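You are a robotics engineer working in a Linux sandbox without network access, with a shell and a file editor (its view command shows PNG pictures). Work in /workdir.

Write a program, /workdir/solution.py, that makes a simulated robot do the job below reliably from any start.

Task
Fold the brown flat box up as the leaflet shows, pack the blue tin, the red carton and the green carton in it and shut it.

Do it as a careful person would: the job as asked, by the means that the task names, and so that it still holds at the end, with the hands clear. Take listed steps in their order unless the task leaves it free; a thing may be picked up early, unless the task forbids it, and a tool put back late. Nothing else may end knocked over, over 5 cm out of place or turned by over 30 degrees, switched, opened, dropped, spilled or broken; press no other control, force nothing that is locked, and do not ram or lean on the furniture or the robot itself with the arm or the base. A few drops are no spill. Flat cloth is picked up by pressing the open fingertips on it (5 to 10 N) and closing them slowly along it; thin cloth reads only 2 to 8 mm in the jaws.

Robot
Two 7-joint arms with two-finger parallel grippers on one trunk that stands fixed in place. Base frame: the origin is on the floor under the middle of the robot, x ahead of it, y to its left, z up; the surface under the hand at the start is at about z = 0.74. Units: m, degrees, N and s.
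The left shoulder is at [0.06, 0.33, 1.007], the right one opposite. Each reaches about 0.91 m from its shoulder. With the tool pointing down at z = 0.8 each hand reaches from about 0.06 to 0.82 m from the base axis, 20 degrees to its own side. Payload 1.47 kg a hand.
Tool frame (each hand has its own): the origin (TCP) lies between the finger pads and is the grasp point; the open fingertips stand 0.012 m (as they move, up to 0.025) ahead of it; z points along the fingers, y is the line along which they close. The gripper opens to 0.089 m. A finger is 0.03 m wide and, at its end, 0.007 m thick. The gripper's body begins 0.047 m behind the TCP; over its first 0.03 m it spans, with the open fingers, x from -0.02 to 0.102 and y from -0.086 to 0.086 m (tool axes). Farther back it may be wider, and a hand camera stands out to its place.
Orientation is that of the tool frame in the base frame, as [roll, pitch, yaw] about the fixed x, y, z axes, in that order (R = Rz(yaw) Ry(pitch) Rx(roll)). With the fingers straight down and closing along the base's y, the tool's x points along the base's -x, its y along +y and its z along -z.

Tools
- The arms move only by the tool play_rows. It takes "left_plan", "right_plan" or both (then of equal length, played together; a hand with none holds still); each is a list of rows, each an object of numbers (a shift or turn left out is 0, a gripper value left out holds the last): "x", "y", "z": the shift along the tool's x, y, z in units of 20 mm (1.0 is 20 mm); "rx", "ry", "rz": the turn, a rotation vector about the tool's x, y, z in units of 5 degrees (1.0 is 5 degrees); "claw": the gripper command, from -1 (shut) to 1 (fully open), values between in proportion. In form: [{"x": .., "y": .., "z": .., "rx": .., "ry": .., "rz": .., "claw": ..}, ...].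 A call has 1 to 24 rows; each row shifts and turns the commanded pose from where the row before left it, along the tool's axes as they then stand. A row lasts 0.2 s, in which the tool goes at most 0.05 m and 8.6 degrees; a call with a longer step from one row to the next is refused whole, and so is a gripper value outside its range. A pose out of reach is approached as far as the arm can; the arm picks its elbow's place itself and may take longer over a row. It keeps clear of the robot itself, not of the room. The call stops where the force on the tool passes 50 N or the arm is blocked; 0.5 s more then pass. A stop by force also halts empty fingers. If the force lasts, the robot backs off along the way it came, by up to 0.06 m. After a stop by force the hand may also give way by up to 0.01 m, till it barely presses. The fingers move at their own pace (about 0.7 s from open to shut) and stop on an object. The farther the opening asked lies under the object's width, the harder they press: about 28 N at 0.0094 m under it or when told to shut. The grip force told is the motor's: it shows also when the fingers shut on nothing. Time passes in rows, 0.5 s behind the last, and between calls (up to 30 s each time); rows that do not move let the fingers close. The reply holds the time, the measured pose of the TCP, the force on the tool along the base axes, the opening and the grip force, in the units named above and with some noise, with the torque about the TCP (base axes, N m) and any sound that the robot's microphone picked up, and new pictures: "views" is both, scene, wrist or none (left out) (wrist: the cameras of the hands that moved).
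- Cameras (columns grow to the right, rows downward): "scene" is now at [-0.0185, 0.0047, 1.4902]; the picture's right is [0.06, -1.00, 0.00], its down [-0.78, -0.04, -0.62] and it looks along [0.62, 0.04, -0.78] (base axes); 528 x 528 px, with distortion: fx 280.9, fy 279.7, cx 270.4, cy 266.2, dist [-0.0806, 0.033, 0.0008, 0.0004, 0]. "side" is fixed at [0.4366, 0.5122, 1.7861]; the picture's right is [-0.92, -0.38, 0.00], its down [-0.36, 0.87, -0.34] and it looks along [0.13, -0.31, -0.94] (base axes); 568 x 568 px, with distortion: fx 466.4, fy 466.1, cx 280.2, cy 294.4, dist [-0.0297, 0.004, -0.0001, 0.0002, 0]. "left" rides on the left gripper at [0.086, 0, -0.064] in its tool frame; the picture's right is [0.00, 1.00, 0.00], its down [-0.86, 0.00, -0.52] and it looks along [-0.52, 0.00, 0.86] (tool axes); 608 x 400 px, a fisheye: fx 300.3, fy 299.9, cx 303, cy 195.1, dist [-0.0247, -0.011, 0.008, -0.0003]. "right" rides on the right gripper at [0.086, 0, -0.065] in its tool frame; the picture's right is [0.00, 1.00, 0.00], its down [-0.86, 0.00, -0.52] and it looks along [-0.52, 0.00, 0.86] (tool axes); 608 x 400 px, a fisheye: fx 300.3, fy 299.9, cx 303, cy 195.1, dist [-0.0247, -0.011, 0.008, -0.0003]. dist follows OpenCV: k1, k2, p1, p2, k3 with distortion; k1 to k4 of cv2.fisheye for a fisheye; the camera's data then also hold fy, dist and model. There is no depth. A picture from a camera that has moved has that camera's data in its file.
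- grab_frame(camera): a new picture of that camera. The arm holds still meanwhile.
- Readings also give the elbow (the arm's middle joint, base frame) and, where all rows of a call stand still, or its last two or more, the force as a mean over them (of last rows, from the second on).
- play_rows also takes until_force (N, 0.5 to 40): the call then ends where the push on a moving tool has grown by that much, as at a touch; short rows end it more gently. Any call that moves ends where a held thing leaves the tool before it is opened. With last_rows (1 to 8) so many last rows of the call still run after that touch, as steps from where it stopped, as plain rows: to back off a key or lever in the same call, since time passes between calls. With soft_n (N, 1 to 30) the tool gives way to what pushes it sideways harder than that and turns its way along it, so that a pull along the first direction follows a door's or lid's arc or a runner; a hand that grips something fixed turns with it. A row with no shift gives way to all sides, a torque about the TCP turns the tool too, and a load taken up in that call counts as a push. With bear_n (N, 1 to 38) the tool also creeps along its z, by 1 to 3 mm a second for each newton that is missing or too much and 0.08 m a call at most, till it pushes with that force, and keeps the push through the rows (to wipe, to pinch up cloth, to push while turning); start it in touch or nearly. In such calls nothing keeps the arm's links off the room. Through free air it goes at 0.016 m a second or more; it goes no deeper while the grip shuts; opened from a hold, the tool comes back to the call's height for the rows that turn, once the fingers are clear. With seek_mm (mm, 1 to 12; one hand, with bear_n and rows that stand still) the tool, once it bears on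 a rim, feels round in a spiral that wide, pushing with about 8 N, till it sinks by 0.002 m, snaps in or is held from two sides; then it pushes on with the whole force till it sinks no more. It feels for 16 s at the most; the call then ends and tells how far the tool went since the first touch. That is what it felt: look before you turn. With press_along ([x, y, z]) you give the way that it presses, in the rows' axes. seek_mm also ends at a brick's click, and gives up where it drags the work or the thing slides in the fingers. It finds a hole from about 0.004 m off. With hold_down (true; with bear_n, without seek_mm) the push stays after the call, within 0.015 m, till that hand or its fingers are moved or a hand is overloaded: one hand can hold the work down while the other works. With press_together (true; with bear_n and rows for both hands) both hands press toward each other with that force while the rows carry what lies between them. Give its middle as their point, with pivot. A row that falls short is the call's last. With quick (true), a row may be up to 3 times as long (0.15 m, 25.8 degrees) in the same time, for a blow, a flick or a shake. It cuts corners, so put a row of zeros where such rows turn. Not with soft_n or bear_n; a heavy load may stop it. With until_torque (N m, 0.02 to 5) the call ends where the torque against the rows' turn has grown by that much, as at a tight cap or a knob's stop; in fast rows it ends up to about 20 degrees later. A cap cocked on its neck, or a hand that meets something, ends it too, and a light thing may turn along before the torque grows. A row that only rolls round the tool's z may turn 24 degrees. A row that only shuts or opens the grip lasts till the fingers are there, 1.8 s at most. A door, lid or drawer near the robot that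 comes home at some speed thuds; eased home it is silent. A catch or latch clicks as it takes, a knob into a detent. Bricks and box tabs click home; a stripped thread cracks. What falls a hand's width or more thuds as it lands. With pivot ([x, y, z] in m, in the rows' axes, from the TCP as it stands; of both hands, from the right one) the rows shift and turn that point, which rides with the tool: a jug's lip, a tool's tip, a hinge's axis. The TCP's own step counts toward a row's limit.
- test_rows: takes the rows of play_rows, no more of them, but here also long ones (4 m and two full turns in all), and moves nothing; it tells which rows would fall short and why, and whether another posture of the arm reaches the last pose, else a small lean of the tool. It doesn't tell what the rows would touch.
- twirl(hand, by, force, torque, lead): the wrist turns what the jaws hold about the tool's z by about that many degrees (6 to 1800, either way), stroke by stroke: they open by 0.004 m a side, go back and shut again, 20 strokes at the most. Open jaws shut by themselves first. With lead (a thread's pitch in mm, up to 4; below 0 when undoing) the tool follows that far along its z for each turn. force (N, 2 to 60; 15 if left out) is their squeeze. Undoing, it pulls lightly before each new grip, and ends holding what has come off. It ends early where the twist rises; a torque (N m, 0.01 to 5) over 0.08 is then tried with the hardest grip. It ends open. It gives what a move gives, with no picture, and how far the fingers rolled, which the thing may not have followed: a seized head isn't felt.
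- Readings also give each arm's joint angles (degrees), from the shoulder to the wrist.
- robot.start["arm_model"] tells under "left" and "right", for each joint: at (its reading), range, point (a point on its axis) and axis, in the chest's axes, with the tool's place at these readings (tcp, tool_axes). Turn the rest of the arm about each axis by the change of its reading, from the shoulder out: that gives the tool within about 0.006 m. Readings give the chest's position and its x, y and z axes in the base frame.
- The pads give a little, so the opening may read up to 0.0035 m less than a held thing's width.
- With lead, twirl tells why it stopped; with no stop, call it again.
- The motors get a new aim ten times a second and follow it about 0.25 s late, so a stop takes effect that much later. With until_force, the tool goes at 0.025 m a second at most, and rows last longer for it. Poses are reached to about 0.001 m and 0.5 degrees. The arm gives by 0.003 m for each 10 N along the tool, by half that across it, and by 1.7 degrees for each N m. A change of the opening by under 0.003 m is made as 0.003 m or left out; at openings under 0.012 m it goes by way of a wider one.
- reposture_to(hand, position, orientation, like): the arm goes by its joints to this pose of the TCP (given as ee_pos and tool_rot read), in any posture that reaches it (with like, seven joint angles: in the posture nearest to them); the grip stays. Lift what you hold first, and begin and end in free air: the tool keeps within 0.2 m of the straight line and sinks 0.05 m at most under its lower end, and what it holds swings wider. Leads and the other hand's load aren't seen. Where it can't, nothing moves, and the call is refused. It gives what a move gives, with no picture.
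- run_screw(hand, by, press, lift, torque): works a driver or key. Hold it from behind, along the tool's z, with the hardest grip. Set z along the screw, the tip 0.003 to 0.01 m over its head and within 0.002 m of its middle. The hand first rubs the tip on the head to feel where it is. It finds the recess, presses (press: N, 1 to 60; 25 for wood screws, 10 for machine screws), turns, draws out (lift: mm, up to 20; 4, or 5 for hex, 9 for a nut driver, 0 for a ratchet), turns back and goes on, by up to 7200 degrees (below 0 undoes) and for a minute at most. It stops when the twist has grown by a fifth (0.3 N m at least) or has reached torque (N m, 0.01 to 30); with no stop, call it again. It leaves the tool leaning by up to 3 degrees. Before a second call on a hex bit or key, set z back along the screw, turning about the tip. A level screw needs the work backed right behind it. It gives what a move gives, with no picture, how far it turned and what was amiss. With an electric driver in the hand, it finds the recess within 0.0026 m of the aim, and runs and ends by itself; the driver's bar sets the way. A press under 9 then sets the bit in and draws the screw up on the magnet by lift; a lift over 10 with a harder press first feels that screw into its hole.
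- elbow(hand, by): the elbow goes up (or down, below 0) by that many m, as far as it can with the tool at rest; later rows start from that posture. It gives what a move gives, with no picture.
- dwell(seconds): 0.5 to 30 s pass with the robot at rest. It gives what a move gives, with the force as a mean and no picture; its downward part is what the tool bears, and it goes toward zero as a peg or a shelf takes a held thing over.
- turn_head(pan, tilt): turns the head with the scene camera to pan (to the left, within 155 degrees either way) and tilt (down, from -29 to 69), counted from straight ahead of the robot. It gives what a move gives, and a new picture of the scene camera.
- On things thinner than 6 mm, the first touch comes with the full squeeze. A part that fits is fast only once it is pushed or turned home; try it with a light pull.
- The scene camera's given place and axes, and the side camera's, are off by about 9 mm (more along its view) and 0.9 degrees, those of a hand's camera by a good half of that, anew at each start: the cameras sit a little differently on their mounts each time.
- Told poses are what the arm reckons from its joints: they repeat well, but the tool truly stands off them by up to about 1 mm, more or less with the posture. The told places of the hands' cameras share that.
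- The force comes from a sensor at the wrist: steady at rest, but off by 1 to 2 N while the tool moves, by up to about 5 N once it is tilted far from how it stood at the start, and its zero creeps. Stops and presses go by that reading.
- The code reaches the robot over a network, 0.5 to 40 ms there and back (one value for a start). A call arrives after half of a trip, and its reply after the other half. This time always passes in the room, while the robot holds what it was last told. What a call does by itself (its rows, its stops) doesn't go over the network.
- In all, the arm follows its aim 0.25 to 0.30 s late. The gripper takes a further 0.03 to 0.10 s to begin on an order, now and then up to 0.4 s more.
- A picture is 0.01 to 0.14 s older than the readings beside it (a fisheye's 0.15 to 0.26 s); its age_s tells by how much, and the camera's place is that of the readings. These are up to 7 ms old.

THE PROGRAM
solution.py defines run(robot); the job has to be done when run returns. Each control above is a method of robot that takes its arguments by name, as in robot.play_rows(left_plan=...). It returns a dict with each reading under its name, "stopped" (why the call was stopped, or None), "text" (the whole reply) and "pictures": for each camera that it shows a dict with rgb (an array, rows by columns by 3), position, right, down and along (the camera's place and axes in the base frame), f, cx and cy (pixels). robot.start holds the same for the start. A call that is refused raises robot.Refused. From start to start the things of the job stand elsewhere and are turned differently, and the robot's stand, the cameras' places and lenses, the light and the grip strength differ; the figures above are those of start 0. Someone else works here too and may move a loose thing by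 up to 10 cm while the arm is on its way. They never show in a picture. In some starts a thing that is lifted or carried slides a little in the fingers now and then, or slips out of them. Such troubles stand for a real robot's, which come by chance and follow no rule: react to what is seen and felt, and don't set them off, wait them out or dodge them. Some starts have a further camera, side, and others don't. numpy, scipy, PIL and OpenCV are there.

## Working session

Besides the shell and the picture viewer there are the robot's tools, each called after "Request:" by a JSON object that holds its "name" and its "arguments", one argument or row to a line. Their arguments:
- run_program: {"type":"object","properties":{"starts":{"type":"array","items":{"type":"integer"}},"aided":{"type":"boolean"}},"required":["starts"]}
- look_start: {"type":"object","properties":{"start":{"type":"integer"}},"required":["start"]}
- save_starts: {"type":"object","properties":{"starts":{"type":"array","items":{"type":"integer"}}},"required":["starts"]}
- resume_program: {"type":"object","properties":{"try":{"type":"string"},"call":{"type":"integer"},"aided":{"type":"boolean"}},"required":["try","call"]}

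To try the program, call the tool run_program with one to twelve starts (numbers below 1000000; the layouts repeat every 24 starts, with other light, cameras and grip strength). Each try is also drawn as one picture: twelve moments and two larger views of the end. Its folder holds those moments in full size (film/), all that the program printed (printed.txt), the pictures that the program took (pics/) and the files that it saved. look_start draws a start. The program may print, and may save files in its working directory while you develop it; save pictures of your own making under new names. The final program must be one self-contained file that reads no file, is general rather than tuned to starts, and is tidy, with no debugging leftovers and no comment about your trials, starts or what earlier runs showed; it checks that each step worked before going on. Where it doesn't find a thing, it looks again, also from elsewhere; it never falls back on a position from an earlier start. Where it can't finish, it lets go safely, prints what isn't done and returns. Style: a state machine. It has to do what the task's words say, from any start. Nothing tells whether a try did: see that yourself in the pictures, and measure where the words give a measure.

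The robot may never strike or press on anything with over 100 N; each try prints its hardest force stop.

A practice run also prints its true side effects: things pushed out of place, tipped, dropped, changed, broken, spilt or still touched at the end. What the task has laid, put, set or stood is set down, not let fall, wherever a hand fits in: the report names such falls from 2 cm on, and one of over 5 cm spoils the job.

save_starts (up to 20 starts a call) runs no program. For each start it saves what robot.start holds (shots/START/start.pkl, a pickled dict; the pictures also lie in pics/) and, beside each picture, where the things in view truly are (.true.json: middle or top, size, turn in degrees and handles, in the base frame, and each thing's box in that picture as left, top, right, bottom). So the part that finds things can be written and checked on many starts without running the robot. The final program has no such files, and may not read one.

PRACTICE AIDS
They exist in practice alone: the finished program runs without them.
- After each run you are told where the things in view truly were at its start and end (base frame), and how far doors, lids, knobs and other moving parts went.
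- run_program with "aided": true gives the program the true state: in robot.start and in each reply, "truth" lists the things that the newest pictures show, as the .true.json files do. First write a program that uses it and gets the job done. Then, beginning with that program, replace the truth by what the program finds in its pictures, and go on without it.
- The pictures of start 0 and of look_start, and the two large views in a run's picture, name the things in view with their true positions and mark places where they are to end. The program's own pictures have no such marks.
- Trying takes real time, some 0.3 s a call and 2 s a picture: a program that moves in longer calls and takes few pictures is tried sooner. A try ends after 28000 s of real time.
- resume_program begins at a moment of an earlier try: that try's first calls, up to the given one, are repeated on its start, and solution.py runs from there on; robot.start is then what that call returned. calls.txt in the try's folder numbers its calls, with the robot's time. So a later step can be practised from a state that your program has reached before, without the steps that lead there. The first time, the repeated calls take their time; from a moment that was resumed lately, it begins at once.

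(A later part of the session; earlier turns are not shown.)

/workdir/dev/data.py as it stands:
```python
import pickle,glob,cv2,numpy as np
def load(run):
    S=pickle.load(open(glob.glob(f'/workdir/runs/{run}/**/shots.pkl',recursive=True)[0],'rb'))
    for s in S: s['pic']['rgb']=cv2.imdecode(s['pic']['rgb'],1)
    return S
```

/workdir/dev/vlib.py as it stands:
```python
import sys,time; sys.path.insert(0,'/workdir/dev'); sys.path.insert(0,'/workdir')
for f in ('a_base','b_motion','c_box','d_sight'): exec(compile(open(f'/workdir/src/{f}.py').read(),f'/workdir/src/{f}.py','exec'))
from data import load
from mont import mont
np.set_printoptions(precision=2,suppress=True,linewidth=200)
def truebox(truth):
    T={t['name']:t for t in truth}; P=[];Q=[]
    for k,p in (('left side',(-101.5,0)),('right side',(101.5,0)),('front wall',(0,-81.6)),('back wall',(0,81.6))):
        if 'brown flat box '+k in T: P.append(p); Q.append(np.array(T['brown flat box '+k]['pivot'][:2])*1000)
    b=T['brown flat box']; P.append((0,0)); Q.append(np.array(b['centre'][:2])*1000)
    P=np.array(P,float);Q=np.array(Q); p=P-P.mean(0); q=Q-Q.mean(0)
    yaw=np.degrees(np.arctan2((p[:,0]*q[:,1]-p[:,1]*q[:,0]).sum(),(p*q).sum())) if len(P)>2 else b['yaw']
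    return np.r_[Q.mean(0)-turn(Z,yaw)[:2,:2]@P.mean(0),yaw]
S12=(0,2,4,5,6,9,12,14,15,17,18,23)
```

```bash
cd /workdir && ./LL 041_start2 12 12 | head -60; ./LL 041_start6 12 12 | head -24; ./LL 041_start4 12 12 | head -22
```

```text
## /workdir/runs/041_start2
== 12 raise the back wall call 179 try 0 real 1068
180 move/travel t365 L[0.9 228.6 110.3] F[-0.2 -0.4 0. ] |
LOOK 6 74/0.63 x 548>548.5(-1.3) y 120>115.5(+0.8) yaw 3>2.3(-0.4)
183 move/travel t371 R[-3.5 -0.6 82.6] F[-0.1 0.4 0.3] | box[ 1.2 -0.7 0.5]
184 move/travel t373 R[0.9 -0.8 15.5] F[-0.1 0.3 0. ] |
185 feel/hold t374 R[1.6 -0.7 7.2] F[-0.3 0.4 1.3] TOUCH |
186 press/hold t376 R[1.5 -0.4 6.4] F[-7.4 -4.5 26.7] |
187 press/hold t377 R[1.5 -0.4 6.4] F[-3.6 -2.6 28.4] |
188 press/hold t379 R[1.5 -0.5 6.4] F[-3. -2.3 29.1] |
189 press/hold t380 R[1.5 -0.4 6.5] F[-0. -1.1 28.8] |
190 move/travel t382 L[-0.2 346.2 12.4] F[0.1 -0.4 0.3] |
191 move/pry t384 L[-0.6 345.8 0.7] F[-3.2 -0.7 5.5] |
192 move/pry t385 L[-0.3 337.4 0.6] F[0. 0.6 1.9] |
193 move/pry t386 L[-0.3 337.4 0.7] F[0. 5.6 1.5] |
194 move/pry t391 L[-0.5 291.7 135.8] F[-0.2 2.7 1.4] | BW=14 FL=3
195 move/pry t392 L[0. 345. 136.2] F[0.1 -0.3 0.5] | BW=0 FL=1
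196 move/travel t393 L[-0.6 361.6 16.8] F[-0. -0.2 0. ] |
197 move/push_up t394 L[-0. 362.3 4.5] F[0.5 -0.4 0.2] |
198 move/push_up t400 L[0.2 98.4 200. ] F[-0. -0.6 0.2] | LID=33
199 wait/raise_ba t402 l[0.2 98.3 200.1] F[-0.1 -0.6 0.2] r[1.4 -0.8 6.5] F[-0.3 -1.5 29.1] |
200 move/raise_ba t405 L[0.8 337.9 205.1] F[-0.1 -0.8 0.6] |
201 move/travel t409 L[0.5 282.6 36.8] F[0.1 -0.2 0.3] | LID=8
202 move/push_bac t414 L[0.2 98.7 38.3] F[0.1 -0.6 0.2] | LID=16
203 wait/push_bac t417 l[0. 98.3 38.1] F[0.4 -0.8 0.2] r[1.4 -0.9 6.5] F[-0.3 -1.5 29.1] |
204 move/push_bac t420 L[-0.7 148.2 37.2] F[0.2 -0.4 0.2] |
!! Trouble in 'raise the back wall': the back wall is not felt
LOOK 7 256/0.43 x 538>543.6(+0.4) y 105>107.8(-0.5) yaw 3>2.1(+0.1) BW 0>0.9(+0.7) LID 24>18.0(-0.9)
== 12 raise the back wall call 225 try 1 real 1311
226 move/travel t456 L[0.8 230.2 137.9] F[0.1 -0.5 0.9] w88.8 | box[-0.2 0.8 0.4]
LOOK 8 102/0.44 x 544>541.4(-1.9) y 108>109.0(+0.3) yaw 2>2.1(-0.4)
229 move/travel t462 R[-2.8 -1.1 12. ] F[-0.1 0.3 -0.1] | box[ 1.9 -0.4 0.4]
230 feel/hold t463 R[-2.4 -1.1 7.2] F[-0.4 0.1 1.1] TOUCH |
231 press/hold t464 R[-2.1 -0.7 6.5] F[-7.3 -5.9 27.5] |
232 press/hold t466 R[-2.1 -0.7 6.5] F[-3.5 -2.2 28.8] |
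233 press/hold t467 R[-2.2 -0.6 6.6] F[-2.7 -2. 29.5] |
234 press/hold t468 R[-2.1 -0.6 6.5] F[-1.9 -1.9 30.3] |
235 move/travel t470 L[-0.6 362.4 16.3] F[-0.3 -0.2 0.9] |
236 move/push_up t472 L[-1.1 361.9 4.1] F[0.4 -0.4 0.9] |
237 move/push_up t476 L[-0.2 97.4 200.1] F[0.3 -0.2 0.7] | LID=33
238 wait/raise_ba t478 l[-0.6 97.5 200.5] F[-0. -0.6 0.6] r[-2.2 -0.5 6.5] F[-0.6 -2.2 29.6] |
239 move/raise_ba t481 L[-0.3 338.5 205.2] F[0.2 -0.8 1. ] |
240 move/travel t483 L[0.1 281.7 36. ] F[-0.1 -0.6 1.1] | LID=8
241 move/push_bac t488 L[-0.1 97.8 38.8] F[0.1 -0.7 0.5] | LID=16
242 wait/push_bac t491 l[-0.1 97.8 38.8] F[0.1 -0.6 0.4] r[-2.1 -0.4 6.5] F[-0.4 -2.3 29.6] |
243 move/push_bac t493 L[-0.5 147.4 37.9] F[-0.2 -0.8 0.1] |
!! Trouble in 'raise the back wall': the back wall is not felt
LOOK 9 240/0.43 x 531>537.4(+0.2) y 99>101.2(-1.0) yaw 2>1.7(-0.3) BW 1>0.7(+0.4) LID 24>19.0(-0.5)
== 12 raise the back wall call 264 try 2 real 1467
265 move/travel t529 L[-0.6 230.1 138.5] F[0.1 -0.4 1. ] w88.8 | box[-0.1 1.1 0.3]
LOOK 10 119/0.49 x 537>535.2(-2.0) y 101>103.0(+0.6) yaw 2>1.6(-0.4)
268 move/travel t534 R[1. -0.6 14.8] F[0.2 0.2 0.1] | box[ 1.9 -0.7 0.4]
269 feel/hold t536 R[1.5 -1.7 7.4] F[-0.2 0.2 0.7] TOUCH |
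270 press/hold t537 R[2.3 -1.2 6.5] F[-7.4 -5.7 27.9] |
271 press/hold t538 R[2.4 -1.1 6.6] F[-1.8 -2. 27.3] |
272 move/travel t540 L[-0.4 362. 16.9] F[-0.1 -0.5 0.8] |
273 move/push_up t542 L[-0.5 361.7 4.6] F[-0.1 -0.6 0.7] |
274 move/push_up t546 L[-0.6 98.1 200.4] F[0.3 -0.5 0.7] | LID=33
275 wait/raise_ba t548 l[-0.9 98.4 200.1] F[0.3 -0.4 0.5] r[2.5 -1. 6.6] F[-2.2 -2.3 28.6] |
276 move/raise_ba t551 L[-0.8 338.4 205.4] F[0.4 -0.8 0.6] |
## /workdir/runs/041_start6
== 12 raise the back wall call 151 try 0 real 957
152 move/travel t317 L[-0.6 229.7 110.6] F[-0. 0.5 0.1] |
LOOK 5 83/0.65 x 428>429.6(+0.5) y 100>97.7(+1.0) yaw -3>-2.7(+0.2)
155 move/travel t323 R[-3.4 -2.2 82.2] F[0.1 -0.2 0.4] | box[-0.5 -0.9 -0.1]
156 move/travel t325 R[1.2 -1.5 15.1] F[-0. 0.2 0.2] |
157 feel/hold t326 R[0.5 -1.5 7.7] F[0.4 0.3 1.2] TOUCH |
158 press/hold t328 R[0.4 -1.4 7. ] F[-6.3 -4. 30. ] |
159 press/hold t329 R[0.5 -1.4 7. ] F[-1.8 -2.3 29.3] |
160 move/travel t331 L[0.3 346.2 12. ] F[-0.3 0.6 0.2] |
161 move/pry t333 L[0.1 345.2 0.5] F[-2.2 -2.1 7.2] |
162 move/pry t335 L[0.1 337.6 0.6] F[0.7 6.5 1.6] |
163 move/pry t339 L[-0.6 291.5 137.1] F[-0.1 0.1 -0.1] |
164 move/pry t341 L[0.3 345.4 136.5] F[0.2 0. 0.3] |
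165 move/travel t343 L[0.3 361.1 15.4] F[-0.1 0.3 0. ] |
166 move/push_up t344 L[0.4 361.2 3.8] F[-0.2 0.4 0.3] |
167 move/push_up t348 L[0. 97.4 199.5] F[-0.1 0.3 -0.1] | LID=2
168 wait/raise_ba t351 l[0.6 97.7 199.8] F[-0.4 0.4 0. ] r[0.6 -1.7 7. ] F[-1.5 -2.2 29.3] |
169 move/raise_ba t353 L[0.7 338.5 204.8] F[0.1 0. 0.2] |
170 move/travel t356 L[0.3 281.4 34.6] F[-0.5 1.2 0.1] |
171 move/push_bac t361 L[1.2 98.8 37.7] F[-0.2 0.4 0.2] |
172 wait/push_bac t364 l[0.7 98.5 37.8] F[-0. 0.6 0.1] r[0.5 -1.6 7. ] F[-1.1 -2.1 29. ] |
173 move/push_bac t366 L[0.8 148.4 37.3] F[-0. 0.5 0.5] |
!! Trouble in 'raise the back wall': the back wall is not felt
## /workdir/runs/041_start4
== 12 raise the back wall call 180 try 0 real 1089
181 move/travel t371 L[-0. 228.8 111.1] F[-0.4 -0.2 0.2] |
LOOK 7 93/0.38 x 404>403.9(-0.2) y 60>58.0(-0.3) yaw 0>0.2(+0.1)
184 move/travel t378 R[-3.5 0.9 82.9] F[0.8 -0.2 0.3] | box[ 0.3 0.4 -0. ]
185 move/travel t379 R[0.8 1.2 15.4] F[0.6 -0.4 0. ] |
186 feel/hold t381 R[0.6 0.5 7.2] F[0.6 -0.3 1.1] TOUCH |
187 press/hold t382 R[0.7 0.4 6.4] F[-4.5 -6.4 30.5] |
188 press/hold t383 R[0.7 0.4 6.5] F[-1. -1.7 27.5] |
189 move/travel t385 L[-0.3 346.6 12.5] F[-0.2 -0.1 0.1] |
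190 move/pry t387 L[-0.1 346. 0.3] F[-1.7 0.2 4.8] |
191 move/pry t389 L[0.6 338.8 0.2] F[-0.4 2.4 4.9] |
192 move/pry t390 L[0.2 337.9 0.6] F[1.2 7.4 0.3] |
193 move/pry t394 L[-0.5 292. 137. ] F[-0.3 -0.1 0. ] |
194 move/pry t395 L[-0.8 346.5 137. ] F[-0.8 0.1 -0.1] |
195 move/travel t397 L[-0.5 362.5 16.1] F[-0.3 0. 0.2] |
196 move/push_up t398 L[-0.5 362.3 4.7] F[-0.4 -0.1 0.2] |
197 move/push_up t402 L[-0.3 98.3 199.9] F[-0.4 -0.1 -0.2] | LID=4
198 wait/raise_ba t405 l[-0.4 98.6 199.8] F[-0.5 0. 0. ] r[0.8 -0.3 6.5] F[-1.5 -2.4 29.3] |
199 move/raise_ba t408 L[0.2 338.4 204.7] F[-0.4 -0.3 0.1] |
200 move/travel t411 L[0.3 282.5 36. ] F[-0.2 0.1 -0.1] |
201 move/push_bac t415 L[0.1 98.4 38.4] F[-0.3 0.1 -0.1] |
```

```bash
cd /workdir && ls runs/041_start16 runs/041_start16/*/ | head -80; ./LL 040_start0 12 13 | head -60
```

```text
runs/041_start16:
calls.txt
film
film.png
joints.txt
log.txt
looks.pkl
pics
printed.txt
solution.py
states.pkl

runs/041_start16/film/:
00_0s.png
01_22s.png
02_49s.png
03_79s.png
04_105s.png
05_140s.png
06_169s.png
07_217s.png
08_274s.png
09_342s.png
10_413s.png
11_493s.png

runs/041_start16/pics/:
000_left.json
000_left.png
000_right.json
000_right.png
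000_scene.json
000_scene.png
000_side.json
000_side.png
006_scene.json
006_scene.png
008_scene.json
008_scene.png
011_left.json
011_left.png
012_right.json
012_right.png
017_left.json
017_left.png
018_right.json
018_right.png
028_right.json
028_right.png
068_left.json
068_left.png
103_right.json
103_right.png
134_right.json
134_right.png
185_left.json
185_left.png
207_scene.json
207_scene.png
210_left.json
210_left.png
211_right.json
211_right.png
215_left.json
215_left.png
216_right.json
216_right.png
224_left.json
224_left.png
248_scene.json
248_scene.png
251_left.json
251_left.png
252_right.json
252_right.png
256_left.json
256_left.png
257_right.json
257_right.png
265_left.json
## /workdir/runs/040_start0
== 12 raise the back wall call 210 try 0 real 1118
211 move/travel t419 L[40.9 198.4 163.8] F[0. 0.1 0.1] w60.3 | box[-3.6 0.6 0.3]
LOOK 9 94/0.52 x 548>544.0(-0.4) y 110>113.6(+3.0) yaw 0>0.0(-0.3) LID 0>-0.4(-0.5) BW 0>-1.1(-1.1)
214 move/travel t424 L[1.4 345.2 12.7] F[-0.1 0.3 -0.1] | box[ 0.4 -2.9 0.3]
215 move/pry t426 L[1.3 344.8 0. ] F[-1.1 0.2 2.8] |
216 move/pry t428 L[1.7 335.7 0.3] F[-0.4 1.8 2. ] |
217 move/pry t429 L[1.7 333.9 0.4] F[-0.6 3.4 2.2] |
218 move/pry t430 L[1.3 333.2 0.4] F[0.4 4.7 1.1] r[4.5 -82.8 10.8] F[0.3 -2.6 -0.1] w9.2 | box[ 0.8 -4.7 0. ]
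219 move/pry t430 L[1.4 333. 0.4] F[-0.6 5. 1.9] r[4.6 -83. 10.8] F[0.5 -2.5 -0.1] w9.2 |
220 move/pry t435 L[1.1 245.7 181.1] F[0.2 0.1 -0.5] | box[ 0.4 -3. 0.3]
221 move/pry t436 L[1.4 344.3 182.2] F[0.2 -0. -0.3] |
!! Trouble in 'raise the back wall': the panel's edge slipped off the finger
224 move/grip t439 R[4.4 -76.9 10.9] F[0.4 0.8 -0.1] w25.2 | WT=79
LOOK 10 283/0.52 x 549>543.6(-1.1) y 106>110.2(+0.2) yaw 1>-0.3(-0.3) BW -1>-0.2(+0.2) LID -0>5.5(-0.2)
== 12 raise the back wall call 244 try 1 real 1264
245 move/grip t475 R[-210.5 -456.3 355.3] F[0.3 0.7 -0.2] w23.7 | box[ 1.1 -0.2 0.3]
246 move/travel t479 R[0.2 -79.8 10.9] F[0.4 0.8 -0.2] w23.7 |
247 move/grip t481 R[-0.6 -79. 11.1] F[1.1 -0.1 3.1] w9.2 | IW=102
248 move/travel t484 L[40.4 200.5 163.8] F[-0.2 0.3 -0.1] w59.6 |
LOOK 11 104/0.54 x 544>543.7(-0.8) y 110>110.8(+1.2) yaw -0>-0.9(-0.2) LID 6>3.7(-2.6) BW -0>1.3(+1.6)
251 move/travel t488 L[0.7 347.2 12.3] F[-0. 0.5 -0.2] r[0. -79.4 11. ] F[-0.6 0.4 2.4] w9.2 |
252 move/pry t490 L[0.3 347.3 0.2] F[-1.5 -0.2 3.9] |
253 move/pry t492 L[0.7 337.8 0.2] F[-0.2 1.4 1.9] r[-0.2 -79.4 11. ] F[-0.8 0.6 2.9] w9.2 |
254 move/pry t493 L[0.4 335.4 0.2] F[-0.3 2.8 2.6] | box[ 0.5 -1.7 0.3]
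255 move/pry t494 L[0.4 333.7 0.3] F[-0.1 3.7 0.7] | box[ 1. -2.9 0.4]
256 move/pry t495 L[0.5 333.4 0.3] F[-0.8 5. 2.4] r[0.3 -81.4 10.7] F[-1.6 -3.5 3.6] w9.2 |
257 move/pry t496 L[-0.4 332.2 0.3] F[0.4 5.5 0.5] r[0.7 -82.5 11. ] F[0.5 -2.9 1.9] w9.6 | box[ 1. -4.1 0.6]
258 move/pry t500 L[0.2 245.8 180.1] F[-0.1 1.3 -0.4] | BW=25 LID=32 FL=2 box[ 1.1 -1.1 0.1] tilt1
259 move/pry t502 L[0.5 345.6 180.9] F[0.1 0.7 -0.3] |
!! Trouble in 'raise the back wall': the panel's edge slipped off the finger
262 move/grip t504 R[-0.5 -74.5 9.8] F[0.4 0.9 0. ] w25.2 | WT=77
LOOK 12 242/0.47 x 542>543.9(-0.3) y 104>109.4(+0.8) yaw -2>-1.1(-0.1) BW 1>2.7(-0.6) LID 4>9.5(+1.6)
== 12 raise the back wall call 282 try 2 real 1430
283 move/grip t541 R[-204.9 -458.6 355.5] F[0.2 1. -0.1] w24.1 | box[ 0.3 -0.8 0.1]
284 move/travel t545 R[-2. -76.8 10.5] F[0.4 1.1 0.1] w24.1 |
285 move/grip t546 R[-2.1 -78. 10.9] F[0.1 1.1 -0.1] w9.6 | IW=103
286 move/travel t548 L[40.1 199. 163.1] F[-0. 0.2 0.3] w59.9 |
LOOK 13 103/0.52 x 544>543.8(-0.8) y 109>111.4(+1.5) yaw -1>-1.4(-0.3) LID 10>8.1(+0.1) BW 3>2.7(-0.6)
289 move/travel t554 L[0.6 336. 9.6] F[-10.7 -2.7 23.9] | box[ 0.6 -2.2 0.3]
290 move/sweep_ba t559 L[-0.1 107.3 144.9] F[-0.3 1.1 0.6] | BW=58 LID=39 FL=-0
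291 move/sweep_ba t561 L[0.1 100.3 71.3] F[0.2 2.1 1.5] | BW=73 LID=32
292 move/sweep_ba t562 L[0.4 99.2 42.7] F[-2.4 3.6 8.9] | BW=84 LID=18
293 wait/sweep_ba t565 l[0.6 99.1 42.6] F[-2. 3.3 8.7] r[-1.4 -80.9 10.8] F[1. -1.5 -0.1] w9.2 |
294 move/raise_ba t568 L[1.1 313.1 114.3] F[-0.1 -0. -0.1] | BW=36 LID=16
295 move/travel t572 L[40. 199.7 294. ] F[-0. 0.2 -0.4] w59.9 |
LOOK 14 92/0.41 x 544>545.2(+0.6) y 111>109.8(-0.2) yaw -1>-0.9(+0.2) LID 10>14.0(-2.1) BW 40>37.6(+1.6)
== 13 bend the near wing call 297 try 0 real 1540
298 move/travel t576 L[-124.6 229.1 168.3] F[-0.6 -0.1 -0.2] w59.9 | box[-0.6 0.1 -0.2]
299 move/bend_win t577 L[-124.8 197.9 129. ] F[-0.4 -0. 0. ] w59.9 |
300 move/grip t578 L[-124.3 195.9 126.2] F[-0.3 0.2 -0.2] w3.0 |
301 move/bend_win t583 L[-76.9 118.9 160.1] F[-3.9 0.6 4.1] w3.7 r[-2.6 -78.7 11.3] F[2.5 1.9 0.6] w9.6 | BW=44 LID=37 NW=128 FL=-2 box[ 1.8 -0.4 -1.1]
302 wait/bend_win t586 l[-76.7 118.9 159.9] F[-2.9 0.6 3.4] w3.7 r[-2.7 -78.8 11.2] F[2.7 2. 0.3] w9.6 |
303 move/bend_win t588 L[-104.6 120.7 166.4] F[-0.7 2.9 0. ] w3.0 r[-3.4 -80.5 10.5] F[1.1 -2.2 0.9] w9.2 | BW=61 LID=9 NW=74 box[-0.6 -2.2 0. ]
304 move/grip t589 L[-104.6 119.5 166. ] F[0.1 0. -0.1] w30.0 | BW=34 LID=15 NW=71 box[-0.8 0.3 -0.2]
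305 move/bend_win t591 L[-104.4 138.7 223.7] F[-0.5 0.1 -0.2] w30.0 |
306 move/travel t594 L[39.9 200.3 296.6] F[0.1 0.3 -0.5] w59.9 |
LOOK 15 103/0.48 x 545>544.9(+0.3) y 110>110.9(+0.9) yaw -1>-1.0(+0.1) LID 14>12.9(-2.5) BW 38>36.7(+2.3) NW 72>60.0(-11.1)
```

```bash
cd /workdir && ./LL 040_start0 14 22 | head -70; grep -i -h "hardest" runs/041*/printed.txt runs/041*/calls.txt | head
```

```text
## /workdir/runs/040_start0
== 14 bend the far wing call 308 try 0 real 1622
309 move/travel t600 L[121.3 231.6 221.3] F[-1.2 0.4 0.2] w59.9 | box[-0.3 -1. -0.2]
310 move/travel t602 L[124.6 233.4 166. ] F[-0.5 -0.2 0.4] w59.9 |
311 move/bend_win t603 L[124.2 200.6 127.1] F[-0.6 -0. 0. ] w59.9 |
312 move/grip t604 L[123.7 198.3 124.2] F[-0.5 0.4 0. ] w3.0 |
313 move/bend_win t609 L[77.7 118.7 162.1] F[3.8 0.6 1.9] w4.1 r[-4.1 -78.5 11.1] F[-2.8 1.8 1. ] w9.6 | BW=44 LID=36 FWG=128 box[-2.1 -0.2 0.8]
314 wait/bend_win t612 l[77.4 119. 162.3] F[3.7 0.7 1.5] w4.1 r[-4.1 -78.4 11.1] F[-2.4 2.1 1.1] w9.6 |
315 move/bend_win t614 L[104.4 120.9 167.3] F[0.8 3.1 1.2] w3.0 r[-3.1 -82.3 10.7] F[-2.1 -1.9 1.6] w9.6 | BW=60 LID=10 FWG=74 box[-0.3 -4.1 -0.1]
316 move/grip t615 L[103.9 118.4 167.2] F[0.2 0.4 -0.2] w30.0 | BW=35 LID=16 FWG=71 box[-0.3 -1. -0.2]
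317 move/bend_win t617 L[104.1 137.1 224. ] F[-0.1 -0. -0.4] w30.0 |
318 move/travel t620 L[39.7 200.5 291.7] F[-0.1 0.2 -0.3] w59.9 |
LOOK 16 117/0.40 x 545>545.0(+0.4) y 111>109.2(-0.8) yaw -1>-1.4(-0.3) LID 13>20.3(+4.7) BW 37>30.1(-4.7) FWG 72>79.8(+8.8)
!! Trouble in 'bend the far wing': the box is not seen where it was
323 move/grip t624 R[-3.5 -78.8 10.5] F[0.5 1. -0.1] w25.2 | WT=75
LOOK 17 279/0.45 x 541>544.4(-0.2) y 105>109.6(-0.2) yaw -1>-1.4(-0.3) BW 37>33.3(-1.4) LID 13>17.5(+2.0) FWG 72>73.2(+2.2)
== 14 bend the far wing call 343 try 1 real 1789
== 15 fold the flap call 343 try 0 real 1789
344 move/grip t660 R[-203.1 -459.5 355.4] F[0.2 0.9 -0.2] w23.7 | box[0.2 0.2 0.3]
345 move/travel t664 R[-1.2 -77.5 10.6] F[0.3 0.6 -0.4] w23.7 |
346 move/grip t665 R[-1.2 -77.7 11.6] F[0.4 0.9 -0.2] w9.6 | IW=105
347 move/travel t668 L[56.3 259.4 197.7] F[-0.7 0.6 -0.1] w59.9 |
348 move/bend_fla t670 L[56.1 230.3 162.8] F[-0.2 0.2 -0.1] w59.9 |
349 move/grip t671 L[55.8 228.1 159.9] F[-0.2 -0. 0. ] w3.3 | FL=0
350 move/bend_fla t675 L[56.6 269.9 35.5] F[1.5 1. 0.6] w3.3 | BW=0 LID=8 FL=124
351 wait/bend_fla t681 l[56.8 269.8 35.4] F[0.9 4. 0.6] w3.3 r[-1.2 -78.5 11.6] F[0.1 -2.3 0.5] w9.2 |
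352 move/bend_fla t684 L[56.5 266.7 87.8] F[0.5 0.3 -0.4] w3.0 | BW=7 LID=17 FL=73
353 move/grip t684 L[56.5 266.8 87.6] F[0.3 0.2 -0.5] w30.0 | LID=15 FL=72
354 move/bend_fla t686 L[55.2 258. 148.3] F[0.5 0.2 -0.5] w30.0 |
355 move/travel t688 L[40.2 199.9 239.8] F[-0. 0.2 -0.4] w59.9 |
LOOK 18 119/0.52 x 544>545.3(-0.1) y 110>110.3(+0.3) yaw -1>-2.1(-0.4) LID 18>9.8(-5.1) BW 12>15.6(+8.2) FL 72>68.3(-3.4)
== 16 fold the far wing call 357 try 0 real 1891
358 move/travel t694 L[129.3 191.5 78.8] F[0.2 0.4 -0.2] |
359 move/flatten_ t697 L[73.7 214.3 14.7] F[0.3 0.1 0.1] | BW=0 LID=7 FWG=69
360 wait/flatten_ t703 l[73.8 214.3 14.7] F[0.2 -0.2 0.2] r[-0.8 -78.2 11.5] F[0.8 1. -0.2] w9.2 |
361 move/flatten_ t705 L[121. 191. 79.4] F[0.1 0.1 -0.1] | LID=10
362 move/travel t709 L[40.3 199.6 233.7] F[0.2 0.1 -0.2] w59.9 | BW=2
LOOK 19 112/0.49 x 545>545.7(+0.3) y 110>109.9(-0.3) yaw -2>-2.5(-0.8) LID 10>7.6(-2.3) BW 16>12.0(+9.9) FWG 90>72.6(+3.9)
!! Trouble in 'fold the far wing': the far wing stands at 73 degrees
367 move/grip t713 R[-0.8 -77.7 11.4] F[0.6 0.8 -0.7] w25.2 | WT=73
LOOK 20 262/0.46 x 539>544.6(-0.6) y 105>110.1(+0.3) yaw 0>-1.9(+0.1) BW 12>2.1(-0.4) LID 8>9.7(-0.5) FWG 73>69.5(+0.8)
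== 16 fold the far wing call 387 try 1 real 2030
388 move/grip t747 R[-199. -461.8 355.4] F[0.5 1.1 -0.4] w24.4 | box[ 0.6 -0.3 -0.1]
389 move/travel t751 R[-0.1 -78.8 10.3] F[0.5 1.1 -0.2] w24.4 |
390 move/grip t752 R[-0.3 -79.8 9.9] F[0.3 1.1 -0.3] w9.2 | IW=107 box[ 1. -1.6 -0. ]
391 move/travel t756 L[131. 206.7 49.2] F[0.4 0.2 0. ] |
392 move/flatten_ t759 L[75.1 215.5 16.8] F[3.6 1.9 3.1] | BW=-0 LID=0 FWG=146 box[-1.1 -2.2 1.4]
393 wait/flatten_ t764 l[74.6 215.5 16.3] F[3.3 2. 2.6] r[-0.7 -80.1 9.9] F[-1.8 -0.2 -0.4] w9.6 | FWG=147
394 move/flatten_ t766 L[120.6 207. 51.6] F[0.5 0.3 -0.5] | BW=3 LID=5 FWG=86 box[ 1.4 -1.6 -0.1]
395 move/travel t770 L[40.4 200. 188.2] F[0.5 0. -0.2] w59.9 |
LOOK 21 129/0.53 x 545>546.1(+0.1) y 110>114.3(+5.9) yaw -2>-2.4(-0.4) LID 10>30.0(+25.0) BW 2>-9.2(-12.5) FWG 90>85.7(-0.4)
== 17 fold the near wing call 397 try 0 real 2106
398 move/travel t775 L[-133.7 198.6 48.9] F[0.7 0.4 -0.2] | box[ 0.1 -5.9 0.4]
399 move/flatten_ t778 L[-70. 214.4 16. ] F[-0.9 -0.8 4.1] r[-0.4 -83.9 9.8] F[1.8 2. -0.4] w9.6 | BW=-0 LID=0 NW=152 box[ 2.5 -5.8 -1.2]
400 wait/flatten_ t784 l[-69.9 214.4 15.8] F[-0.4 -0.7 3.6] r[-0.4 -83.8 9.8] F[1.8 2.2 -0.3] w9.6 |
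401 move/flatten_ t786 L[-118.8 197.5 52.8] F[0.4 0.3 -0.2] | BW=3 LID=5 NW=89 box[ 0.4 -5.7 0.4]
402 move/travel t789 L[40.6 200.5 202.3] F[0.1 0.2 -0.4] w59.9 |
LOOK 22 132/0.54 x 546>546.7(+0.5) y 114>115.9(+7.3) yaw -2>-2.7(-0.7) LID 30>27.6(+22.7) BW -9>-4.3(-7.4) NW 90>45.0(-44.1)
!! Trouble in 'fold the near wing': the near wing stands at 45 degrees
407 move/grip t793 R[-0.8 -85.5 9.6] F[0.4 0.9 -0.5] w25.2 |
LOOK 23 318/0.47 x 541>545.4(-0.8) y 104>108.3(+0.1) yaw -1>-2.5(-0.5) BW -4>0.5(-2.8) LID 28>7.4(+2.4) NW 45>76.5(-12.5)
== 17 fold the near wing call 427 try 1 real 2252
428 move/grip t829 R[-195.3 -462.6 355.4] F[0.3 0.8 -0.3] w23.7 | box[ 0.8 -0.1 0.5]
429 move/travel t833 R[0.1 -79.5 9.2] F[0.1 1.2 -0.3] w23.7 |
430 move/grip t834 R[-0.4 -79.9 9.5] F[0.1 1.1 -0.2] w9.2 | box[ 1.6 -1.4 -0.3]
431 move/travel t837 L[-127.7 210.2 42.7] F[0.1 0. 0.2] |
432 move/flatten_ t840 L[-73. 215.4 14.9] F[-2.3 1.5 2.8] | BW=0 LID=0 NW=147 box[ 4. -2. -1.4]
433 wait/flatten_ t845 l[-73. 215.4 14.9] F[-2.1 1.4 3. ] r[0.4 -80.2 9.7] F[2. -0.9 0.1] w9.6 |
434 move/flatten_ t847 L[-120.3 209.8 43.7] F[0.3 0.1 -0.1] | BW=2 LID=4 NW=89 box[ 1.7 -1.6 -0.6]
435 move/travel t850 L[39.6 200.4 174.7] F[0.5 -0.1 -0.1] w59.9 |
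```

```bash
cd /workdir && cat dev/dry.py dev/t5.py; cat dev/lk.py
```

```text
"""Kinematic dry run of the job's steps: joint limits, arm gap, swept volume."""
import sys,time,pickle; sys.path.insert(0,'/workdir/dev')
import kin
from kin import Kin,gap,hand_balls
import os
for f in ('a_base','b_motion','c_box','d_sight','e_site','f_job','g_run'):
    if os.path.exists(f'/workdir/src/{f}.py'): exec(compile(open(f'/workdir/src/{f}.py').read(),f'/workdir/src/{f}.py','exec'))
np.set_printoptions(precision=0,suppress=True,linewidth=200)
S=kin.S
def rotvec(R):
    v=np.array([R[2,1]-R[1,2],R[0,2]-R[2,0],R[1,0]-R[0,1]])/2; s=np.linalg.norm(v); c=(np.trace(R)-1)/2
    return v*(np.arctan2(s,c)/s if s>1e-9 else 1)
def cross(a,b): return np.stack([a[...,1]*b[...,2]-a[...,2]*b[...,1],a[...,2]*b[...,0]-a[...,0]*b[...,2],a[...,0]*b[...,1]-a[...,1]*b[...,0]],-1)
def step_ik(k,T,q,its=12):
    e0=None; lo,hi=k.rng[:,0]+.02,k.rng[:,1]-.02
    for it in range(its):
        F,A,P=k.fk(q); e=np.r_[(T[:3,3]-F[:3,3])/300,rotvec(T[:3,:3]@F[:3,:3].T)]
        if e0 is None: e0=P[3]; q0=q.copy()
        if np.linalg.norm(e)<1e-3 and it>0: break
        J=np.r_[cross(A,F[:3,3]-P).T/300,A.T]; Je=np.zeros((3,7)); Je[:,:3]=cross(A[:3],P[3]-P[:3]).T/300
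        near=np.clip((lo+.15-q),0,None)-np.clip(q-(hi-.15),0,None); w=(near!=0)*0.3
        M=np.r_[J,.03*Je,.012*np.eye(7),np.diag(w)*.2]; r=np.r_[e,.03*(e0-P[3])/300,.012*(q0-q),.2*w*near]
        d=np.linalg.lstsq(M,r,rcond=None)[0]; q=np.clip(q+d*min(1,.35/np.abs(d).max()),lo,hi)
    return q,np.linalg.norm(e)*300
class Fake:
    class Refused(Exception): pass
    def __init__(s,start=S):
        s.start=dict(start); s.k={h:Kin(S,h) for h in('left','right')}
        s.q={h:np.radians(start[h+'_joint angles']) for h in s.k}; s.T={h:s.k[h].fk(s.q[h])[0] for h in s.k}; s.w={h:89 for h in s.k}
        s.start.update(s.reply()); s.t=0; s.reset(); s.balls={h:s.k[h].balls(s.q[h],89) for h in s.k}
    def resync(s):
        for h in s.k:
            if np.linalg.norm(s.k[h].fk(s.q[h])[0][:3,3]-s.T[h][:3,3])>2: s.q[h]=s.k[h].ik(s.T[h])[0]
    def reset(s): s.rec=dict(gap=(1e9,),err=(0,'',0),lim=(1e9,),jump=(0,),pts=[],rows=0,calls=0,t0=getattr(s,'t',0))
    def reply(s):
        r=dict(stopped=None,text='')
        for h in s.k:
            r.update({h+'_ee_pos':s.T[h][:3,3]/1000,h+'_tool_rot':Rotation.from_matrix(s.T[h][:3,:3]).as_euler('xyz',degrees=True),h+'_contact_force':[0,0,0],h+'_grip_width':s.w[h]/1000,h+'_joint angles':np.degrees(s.q[h])})
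        return r
    def note(s,h,err,dq):
        k=s.k[h]; q=s.q[h]; R=s.rec
        m=np.degrees(np.minimum(q-k.rng[:,0],k.rng[:,1]-q)); R['lim']=min(R['lim'],(round(m.min()),h[0],int(m.argmin())+1,R['calls']))
        R['err']=max(R['err'],(round(err),h[0],R['calls'])); R['jump']=max(R['jump'],(round(np.degrees(abs(dq).max())),h[0],int(abs(dq).argmax())+1,R['calls']))
        s.balls[h]=k.balls(q,s.w[h]); g,i=gap(s.balls['left'],s.balls['right']); R['gap']=min(R['gap'],(round(g),int(i[0]),int(i[1]),R['calls']))
        R['pts'].append((h,s.T[h],s.w[h],*s.balls[h],np.degrees(q),R['calls'],err))
    def play_rows(s,left_plan=None,right_plan=None,**o):
        plans={h:p for h,p in(('left',left_plan),('right',right_plan)) if p}; s.rec['calls']+=1; s.t+=.6
        for i in range(len(next(iter(plans.values())))):
            s.t+=.2
            for h,p in plans.items():
                r=p[i]; g=lambda *k:np.array([r.get(a,0) for a in k])
                assert np.linalg.norm(g('x','y','z'))*20<=50.01 and np.linalg.norm(g('rx','ry','rz'))*5<=8.61,r
                if 'claw' in r: s.w[h]=(r['claw']+1)*89/2; s.t+=.5
                s.T[h]=s.T[h]@frame(Rotation.from_rotvec(np.radians(5*g('rx','ry','rz'))).as_matrix(),20*g('x','y','z'))
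                q=s.q[h]; s.q[h],err=step_ik(s.k[h],s.T[h],q); s.note(h,err,s.q[h]-q)
        return s.reply()
    def dwell(s,seconds): s.t+=seconds; return s.reply()
    def turn_head(s,**k): return s.reply()
    def reposture_to(s,hand,position,orientation,like):
        s.T[hand]=frame(Rotation.from_euler('xyz',orientation,degrees=True).as_matrix(),1000*np.array(position))
        s.q[hand],err=step_ik(s.k[hand],s.T[hand],np.radians(like),60); s.note(hand,err,np.zeros(7)); return s.reply()
def check(*a): pass
_pry=Job.pry
def pry(self,hand,at,length,force,angle):
    b=dict(self.box); _pry(self,hand,lambda r,z:at(r-8,z),length,0,angle); self.box=b
Job.pry=pry
def feel(self,goal,force,step=3): self.move([goal]); return force<10
Hand.feel=feel
Body.views=lambda self,*c:[None for _ in c]
Sight.locate=lambda self,v,guess,doubts:dict(guess)
Sight.support=lambda self,*a,**k:(100,1)
Sight.calibrate=lambda self,v,guess:dict(guess)
def dry(blank,sites=None,goods=None,first=0,last=99,start=S,room=None,out=print,again=()):
    fake=Fake(start); job=Job(fake)
    Sight.search=lambda self,v,b,y,r:dict(b,x=blank[0],y=blank[1],yaw=blank[2]) if r>200 else dict(b)
    goods=goods or {n:(np.array([430.,-150-80*i]),0) for i,n in enumerate(GOODS)}
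    Sight.find_goods=lambda self,v,name,near,radius,**k:(np.array(near),0) if radius==150 else goods[name]
    class R:
        def __init__(s,*a): s.goods=dict(goods)
        def site(s,box,kind):
            if room: p=room.site(box,kind); out('  site',np.array(list(p.values()))); return p
            return dict(zip(('x','y','yaw'),sites[kind is LIDDING]))
    globals()['Room'],keep=R,globals().get('Room'); res={}
    for i,(name,step,args,_) in enumerate(STEPS):
        if i>last: break
        if 0<i<first: continue
        if i==first and first>11: job.box.update({n:90 for n in PANELS if 'side' in n or 'ear' in n or 'front' in n or n in('wall top','inner wall')})
        if i==first and first==3: job.box['near side']=78
        if i in again: job.let_go(); fake.reset(); job.find_again([]); r=fake.rec; out(f"   again gap{r['gap']} lim{r['lim']} err{r['err']}")
        fake.resync(); fake.reset(); step(job,*args); r=fake.rec; r['box']=dict(job.box); res[i]=r
        out(f"{i:2d} {name[:26]:26s} t{fake.t-r['t0']:3.0f} gap{r['gap']} lim{r['lim']} err{r['err']} jump{r['jump']}")
    globals()['Room']=keep
    return res
def setg(**k): globals().update(k)
if 'FOLDING' not in globals(): FOLDING,LIDDING=object(),object()
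if __name__=='__main__':
    t=time.time(); dry((449,211,0),((440,210,4),(440,105,4)),again=range(1,22) if len(sys.argv)>1 else ()); print(time.time()-t)
from dry import *
import dry as DR
from data import load
cal=pickle.load(open("/workdir/v/cal.pkl",'rb')); ims=[]
SH={'left':np.array([60,330,1007.]),'right':np.array([60,-330,1007.])}
G={}
for f in ('a_base','b_motion','c_box','d_sight','e_site'): exec(open(f'/workdir/src/{f}.py').read(),G)
for s in cal:
    D=load(f'036_start{s}'); v=G['View']('scene',D[0]['pic']); sg=G['Sight'](); st,sg.mounts=cal[s]
    t=time.time(); r=G['Room'](sg,v,st,SH); sites=[]
    start=pickle.load(open(f'/workdir/shots/{s}/start.pkl','rb'))
    res=dry((st['x'],st['y'],st['yaw']),goods=r.goods,start=start,room=r,out=lambda *a:sites.append(a[1]) if len(a)>1 else 0)
    o=''
    for i,x in res.items():
        if x['err'][0]>1 or x['lim'][0]<10: o+=f" {i}:{x['lim'][1]}{x['lim'][2]}={x['lim'][0]}@{x['lim'][3]}"+(f"E{x['err']}" if x['err'][0]>1 else '')
        if x['gap'][0]<22: o+=f" {i}:g{x['gap']}"
        if x['jump'][0]>25: o+=f" {i}:j{x['jump']}"
    cl=[round(r.clearance[tuple(r.cells(laid(p[None],n['free']))[0].T)].min()) for p,n in zip(sites,(FOLDING,LIDDING))]
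    print(s,*sites,cl,o.replace(', ',',').replace("'",''),f'{time.time()-t:.1f}s')
    im,_=sg.from_above(v,v.colour,TABLE,(500,100),1600,4); im=np.uint8(im[...,::-1]).copy(); im[r.clearance==0]=(0,0,255); im[r.cells(np.array([r.brink,0]))[0]]=(0,255,0)
    for p,n,c in zip(sites,(FOLDING,LIDDING),((255,0,0),(0,255,255))): im[tuple(r.cells(laid(p[None],n['free']))[0].T)]=c
    im=im[::-1,::-1][110:300,40:330].copy(); cv2.putText(im,str(s),(5,20),0,0.7,(0,255,255),2); ims.append(cv2.resize(im,None,fx=1.3,fy=1.3,interpolation=0))
cv2.imwrite("/workdir/v/a.png",np.vstack([np.hstack(ims[i*4:i*4+4]) for i in range(3)]))
"""offline harness for looks.pkl"""
from vlib import *
import pickle,glob
SHORT=dict(zip(['near side','far side','near front ear','far front ear','near back ear','far back ear','front wall','wall top','inner wall','back wall','lid','near wing','far wing','flap'],'NS FS NFE FFE NBE FBE FW WT IW BW LID NW FWG FL'.split()))
def looks(run):
    L=pickle.load(open(f'/workdir/runs/{run}/looks.pkl','rb'))
    for l in L: l['views']=[View(c,dict(p,rgb=cv2.imdecode(p['rgb'],1))) for c,p in l['views']]
    return L
def sight(l):
    s=Sight(); s.mounts=dict(l['mounts']); return s
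def overlay(l,box,i=0,reach=4,k=1.5):
    s=sight(l); v=l['views'][i]; im=cv2.resize(v.lens['rgb'][...,::-1].copy(),None,fx=k,fy=k,interpolation=cv2.INTER_CUBIC)
    p,pts,px,n=s.silhouette(v,box)
    for q in px: cv2.circle(im,tuple(np.int32((q+.5)*k)),1,(255,0,255),-1)
    m=s.match(v,box,reach)
    for q in m[2]: cv2.circle(im,tuple(np.int32((q+.5)*k)),1,(0,255,0),-1)
    return im
def err(l,box,names): return ' '.join(f"{SHORT.get(k,k)}{box[k]-l['true'][k]:+.1f}" for k in names if k in l['true'])
```

```bash
cd /workdir && for s in 16 6 4 2; do echo "# $s"; ./LL 041_start$s 4 7 | grep -E "fold_ear|!!" | grep -v wait | cut -c1-110; done
```

```text
# 16
70 move/fold_ear t142 L[102. 126.3 10.2] F[0.8 -0. 0.2] | FS=84 FBE=20
71 move/fold_ear t144 L[76.5 56.2 11.9] F[-0.8 0.6 0. ] | FS=73 FBE=150
73 move/fold_ear t151 L[77.7 106.3 9.8] F[-0.1 0.2 0.3] | FBE=88
75 move/fold_ear t157 L[-107.7 116.8 10.3] F[-1.2 -0.3 0.2] | NBE=19
76 move/fold_ear t160 L[-74.5 48.9 10.8] F[0.9 0.4 -0.2] | NS=72 NBE=159
78 move/fold_ear t167 L[-83.2 98.3 7.5] F[-0. -0.1 0. ] | NBE=93
87 move/fold_ear t182 R[103.3 -125.5 11.4] F[0.9 -0.8 -0.3] | FS=84 FFE=19
88 move/fold_ear t184 R[69.1 -60.1 12.5] F[-0.2 -0.5 -0.2] | FS=76 FFE=140
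90 move/fold_ear t192 R[78.8 -105.5 10.7] F[0. 0.1 -0.1] | FFE=81
92 move/fold_ear t196 R[-102.9 -126.3 10.1] F[-0.9 0.4 -0.3] | NS=83 NFE=18
93 move/fold_ear t199 R[-68.5 -61.1 11.5] F[0.8 -0.1 0. ] | NS=76 NFE=140
95 move/fold_ear t206 R[-79. -106.1 9.8] F[0.1 -0.1 -0.2] | NFE=82
# 6
70 move/fold_ear t148 L[102.8 126.6 10.3] F[0.6 0.7 0.3] | FS=83 FBE=18
71 move/fold_ear t151 L[77.8 56.1 12.4] F[-0.6 0.6 0. ] | FS=72 FBE=151
73 move/fold_ear t158 L[78.4 105.4 10.1] F[-0.3 0.5 0.2] | FBE=88
75 move/fold_ear t163 L[-107. 117.1 9.9] F[-1. 0.2 0.4] | NBE=21
76 move/fold_ear t166 L[-74.2 47.7 10.5] F[0.9 0.6 0.5] | NS=72 NBE=158
78 move/fold_ear t174 L[-82.7 98.4 7.3] F[0.2 0.2 0.4] | NBE=92
88 move/fold_ear t189 R[102.1 -126.9 10.7] F[0.9 0.5 0.4] | FS=84 FFE=20
89 move/fold_ear t192 R[68.9 -61. 12.1] F[-0.6 0.2 0.5] | FS=76 FFE=140
91 move/fold_ear t199 R[79.5 -105.8 10.4] F[-0.1 0.1 0.3] | FFE=81
93 move/fold_ear t203 R[-103.1 -126.5 9.9] F[-0.8 0. -0.2] | NS=83 NFE=18
94 move/fold_ear t205 R[-68.3 -61.4 12.3] F[0.3 0.1 0.3] | NS=74 NFE=140
96 move/fold_ear t212 R[-79.1 -105.9 9.8] F[0. 0.1 0.2] | NFE=82
# 4
71 move/fold_ear t148 L[102.8 126.1 11.3] F[0.7 -0.2 -0.1] | FS=84 FBE=19
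72 move/fold_ear t151 L[77.3 56.1 12.8] F[-0.7 0.2 0.1] | FS=72 FBE=150
74 move/fold_ear t158 L[78.9 106.5 10.3] F[0. 0.2 -0.2] | FBE=88
76 move/fold_ear t164 L[-107.7 117.6 9.6] F[-1.2 -0.1 -0.4] | NBE=18
77 move/fold_ear t167 L[-73.9 48.7 11.2] F[0.6 0.1 0. ] | NS=72 NBE=158
79 move/fold_ear t174 L[-83.8 97.7 8.4] F[-0.1 0.1 -0.1] | NBE=93
88 move/fold_ear t189 R[102.2 -126.4 11.7] F[1.7 -0.2 0.1] | FS=84 FFE=20
89 move/fold_ear t192 R[68.7 -61.4 12.8] F[0.1 -0.6 0.3] | FS=77 FFE=138
91 move/fold_ear t199 R[79. -105.8 11. ] F[0.6 -0.2 0.2] | FFE=80
93 move/fold_ear t203 R[-103.3 -126.7 11.2] F[-0.1 -0.4 -0.1] | NS=83 NFE=17
!! Trouble in 'fold the near front ear': the near front ear is not felt
122 move/fold_ear t254 R[-103.2 -127. 10.3] F[-0.7 -0. 0.2] | NS=82 NFE=19
123 move/fold_ear t257 R[-69. -60.8 12.6] F[0.6 -1. 0.3] | NS=76 NFE=140
125 move/fold_ear t264 R[-79.4 -105.8 10.8] F[0.6 -0.4 0.2] | NFE=81
# 2
68 move/fold_ear t142 L[101. 126.8 9.7] F[0.4 0.4 -0.8] | FS=82 FBE=19
!! Trouble in 'fold the far back ear': the far back ear is not felt
97 move/fold_ear t194 L[102.7 126.7 10.4] F[0.7 0.2 -0.4] | FS=82 FBE=20
98 move/fold_ear t197 L[77. 56.1 11.6] F[-0.8 0.5 -0.4] | FS=74 FBE=151
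100 move/fold_ear t204 L[78.3 106.1 10.3] F[-0.5 0.2 -0.4] | FBE=88
102 move/fold_ear t209 L[-107.5 117. 10.5] F[-1.9 0.1 -0.3] | NBE=19
103 move/fold_ear t212 L[-74.1 48.1 11.1] F[0.2 0.6 -0.7] | NS=72 NBE=161 box[1.4 0.3 0.2]
105 move/fold_ear t220 L[-81.9 99. 8. ] F[-0.4 0.2 0.1] | NBE=94
116 move/fold_ear t238 R[102.6 -125.2 10.1] F[0.3 -0.2 0. ] | FS=83 FFE=20
117 move/fold_ear t240 R[68.6 -60.5 11.5] F[-0.9 0.1 0.2] | FS=76 FFE=140
119 move/fold_ear t248 R[78.8 -105.3 9.5] F[-0.1 0.1 0. ] | FFE=82
121 move/fold_ear t252 R[-103.5 -126.4 10.4] F[-0.9 -0. 0.2] | NS=84 NFE=18
122 move/fold_ear t254 R[-69.5 -60.2 11.5] F[0.1 0. 0.5] | NS=75 NFE=142
124 move/fold_ear t261 R[-79.5 -105.6 9.1] F[-0.1 0.5 0.1] | NFE=83
```

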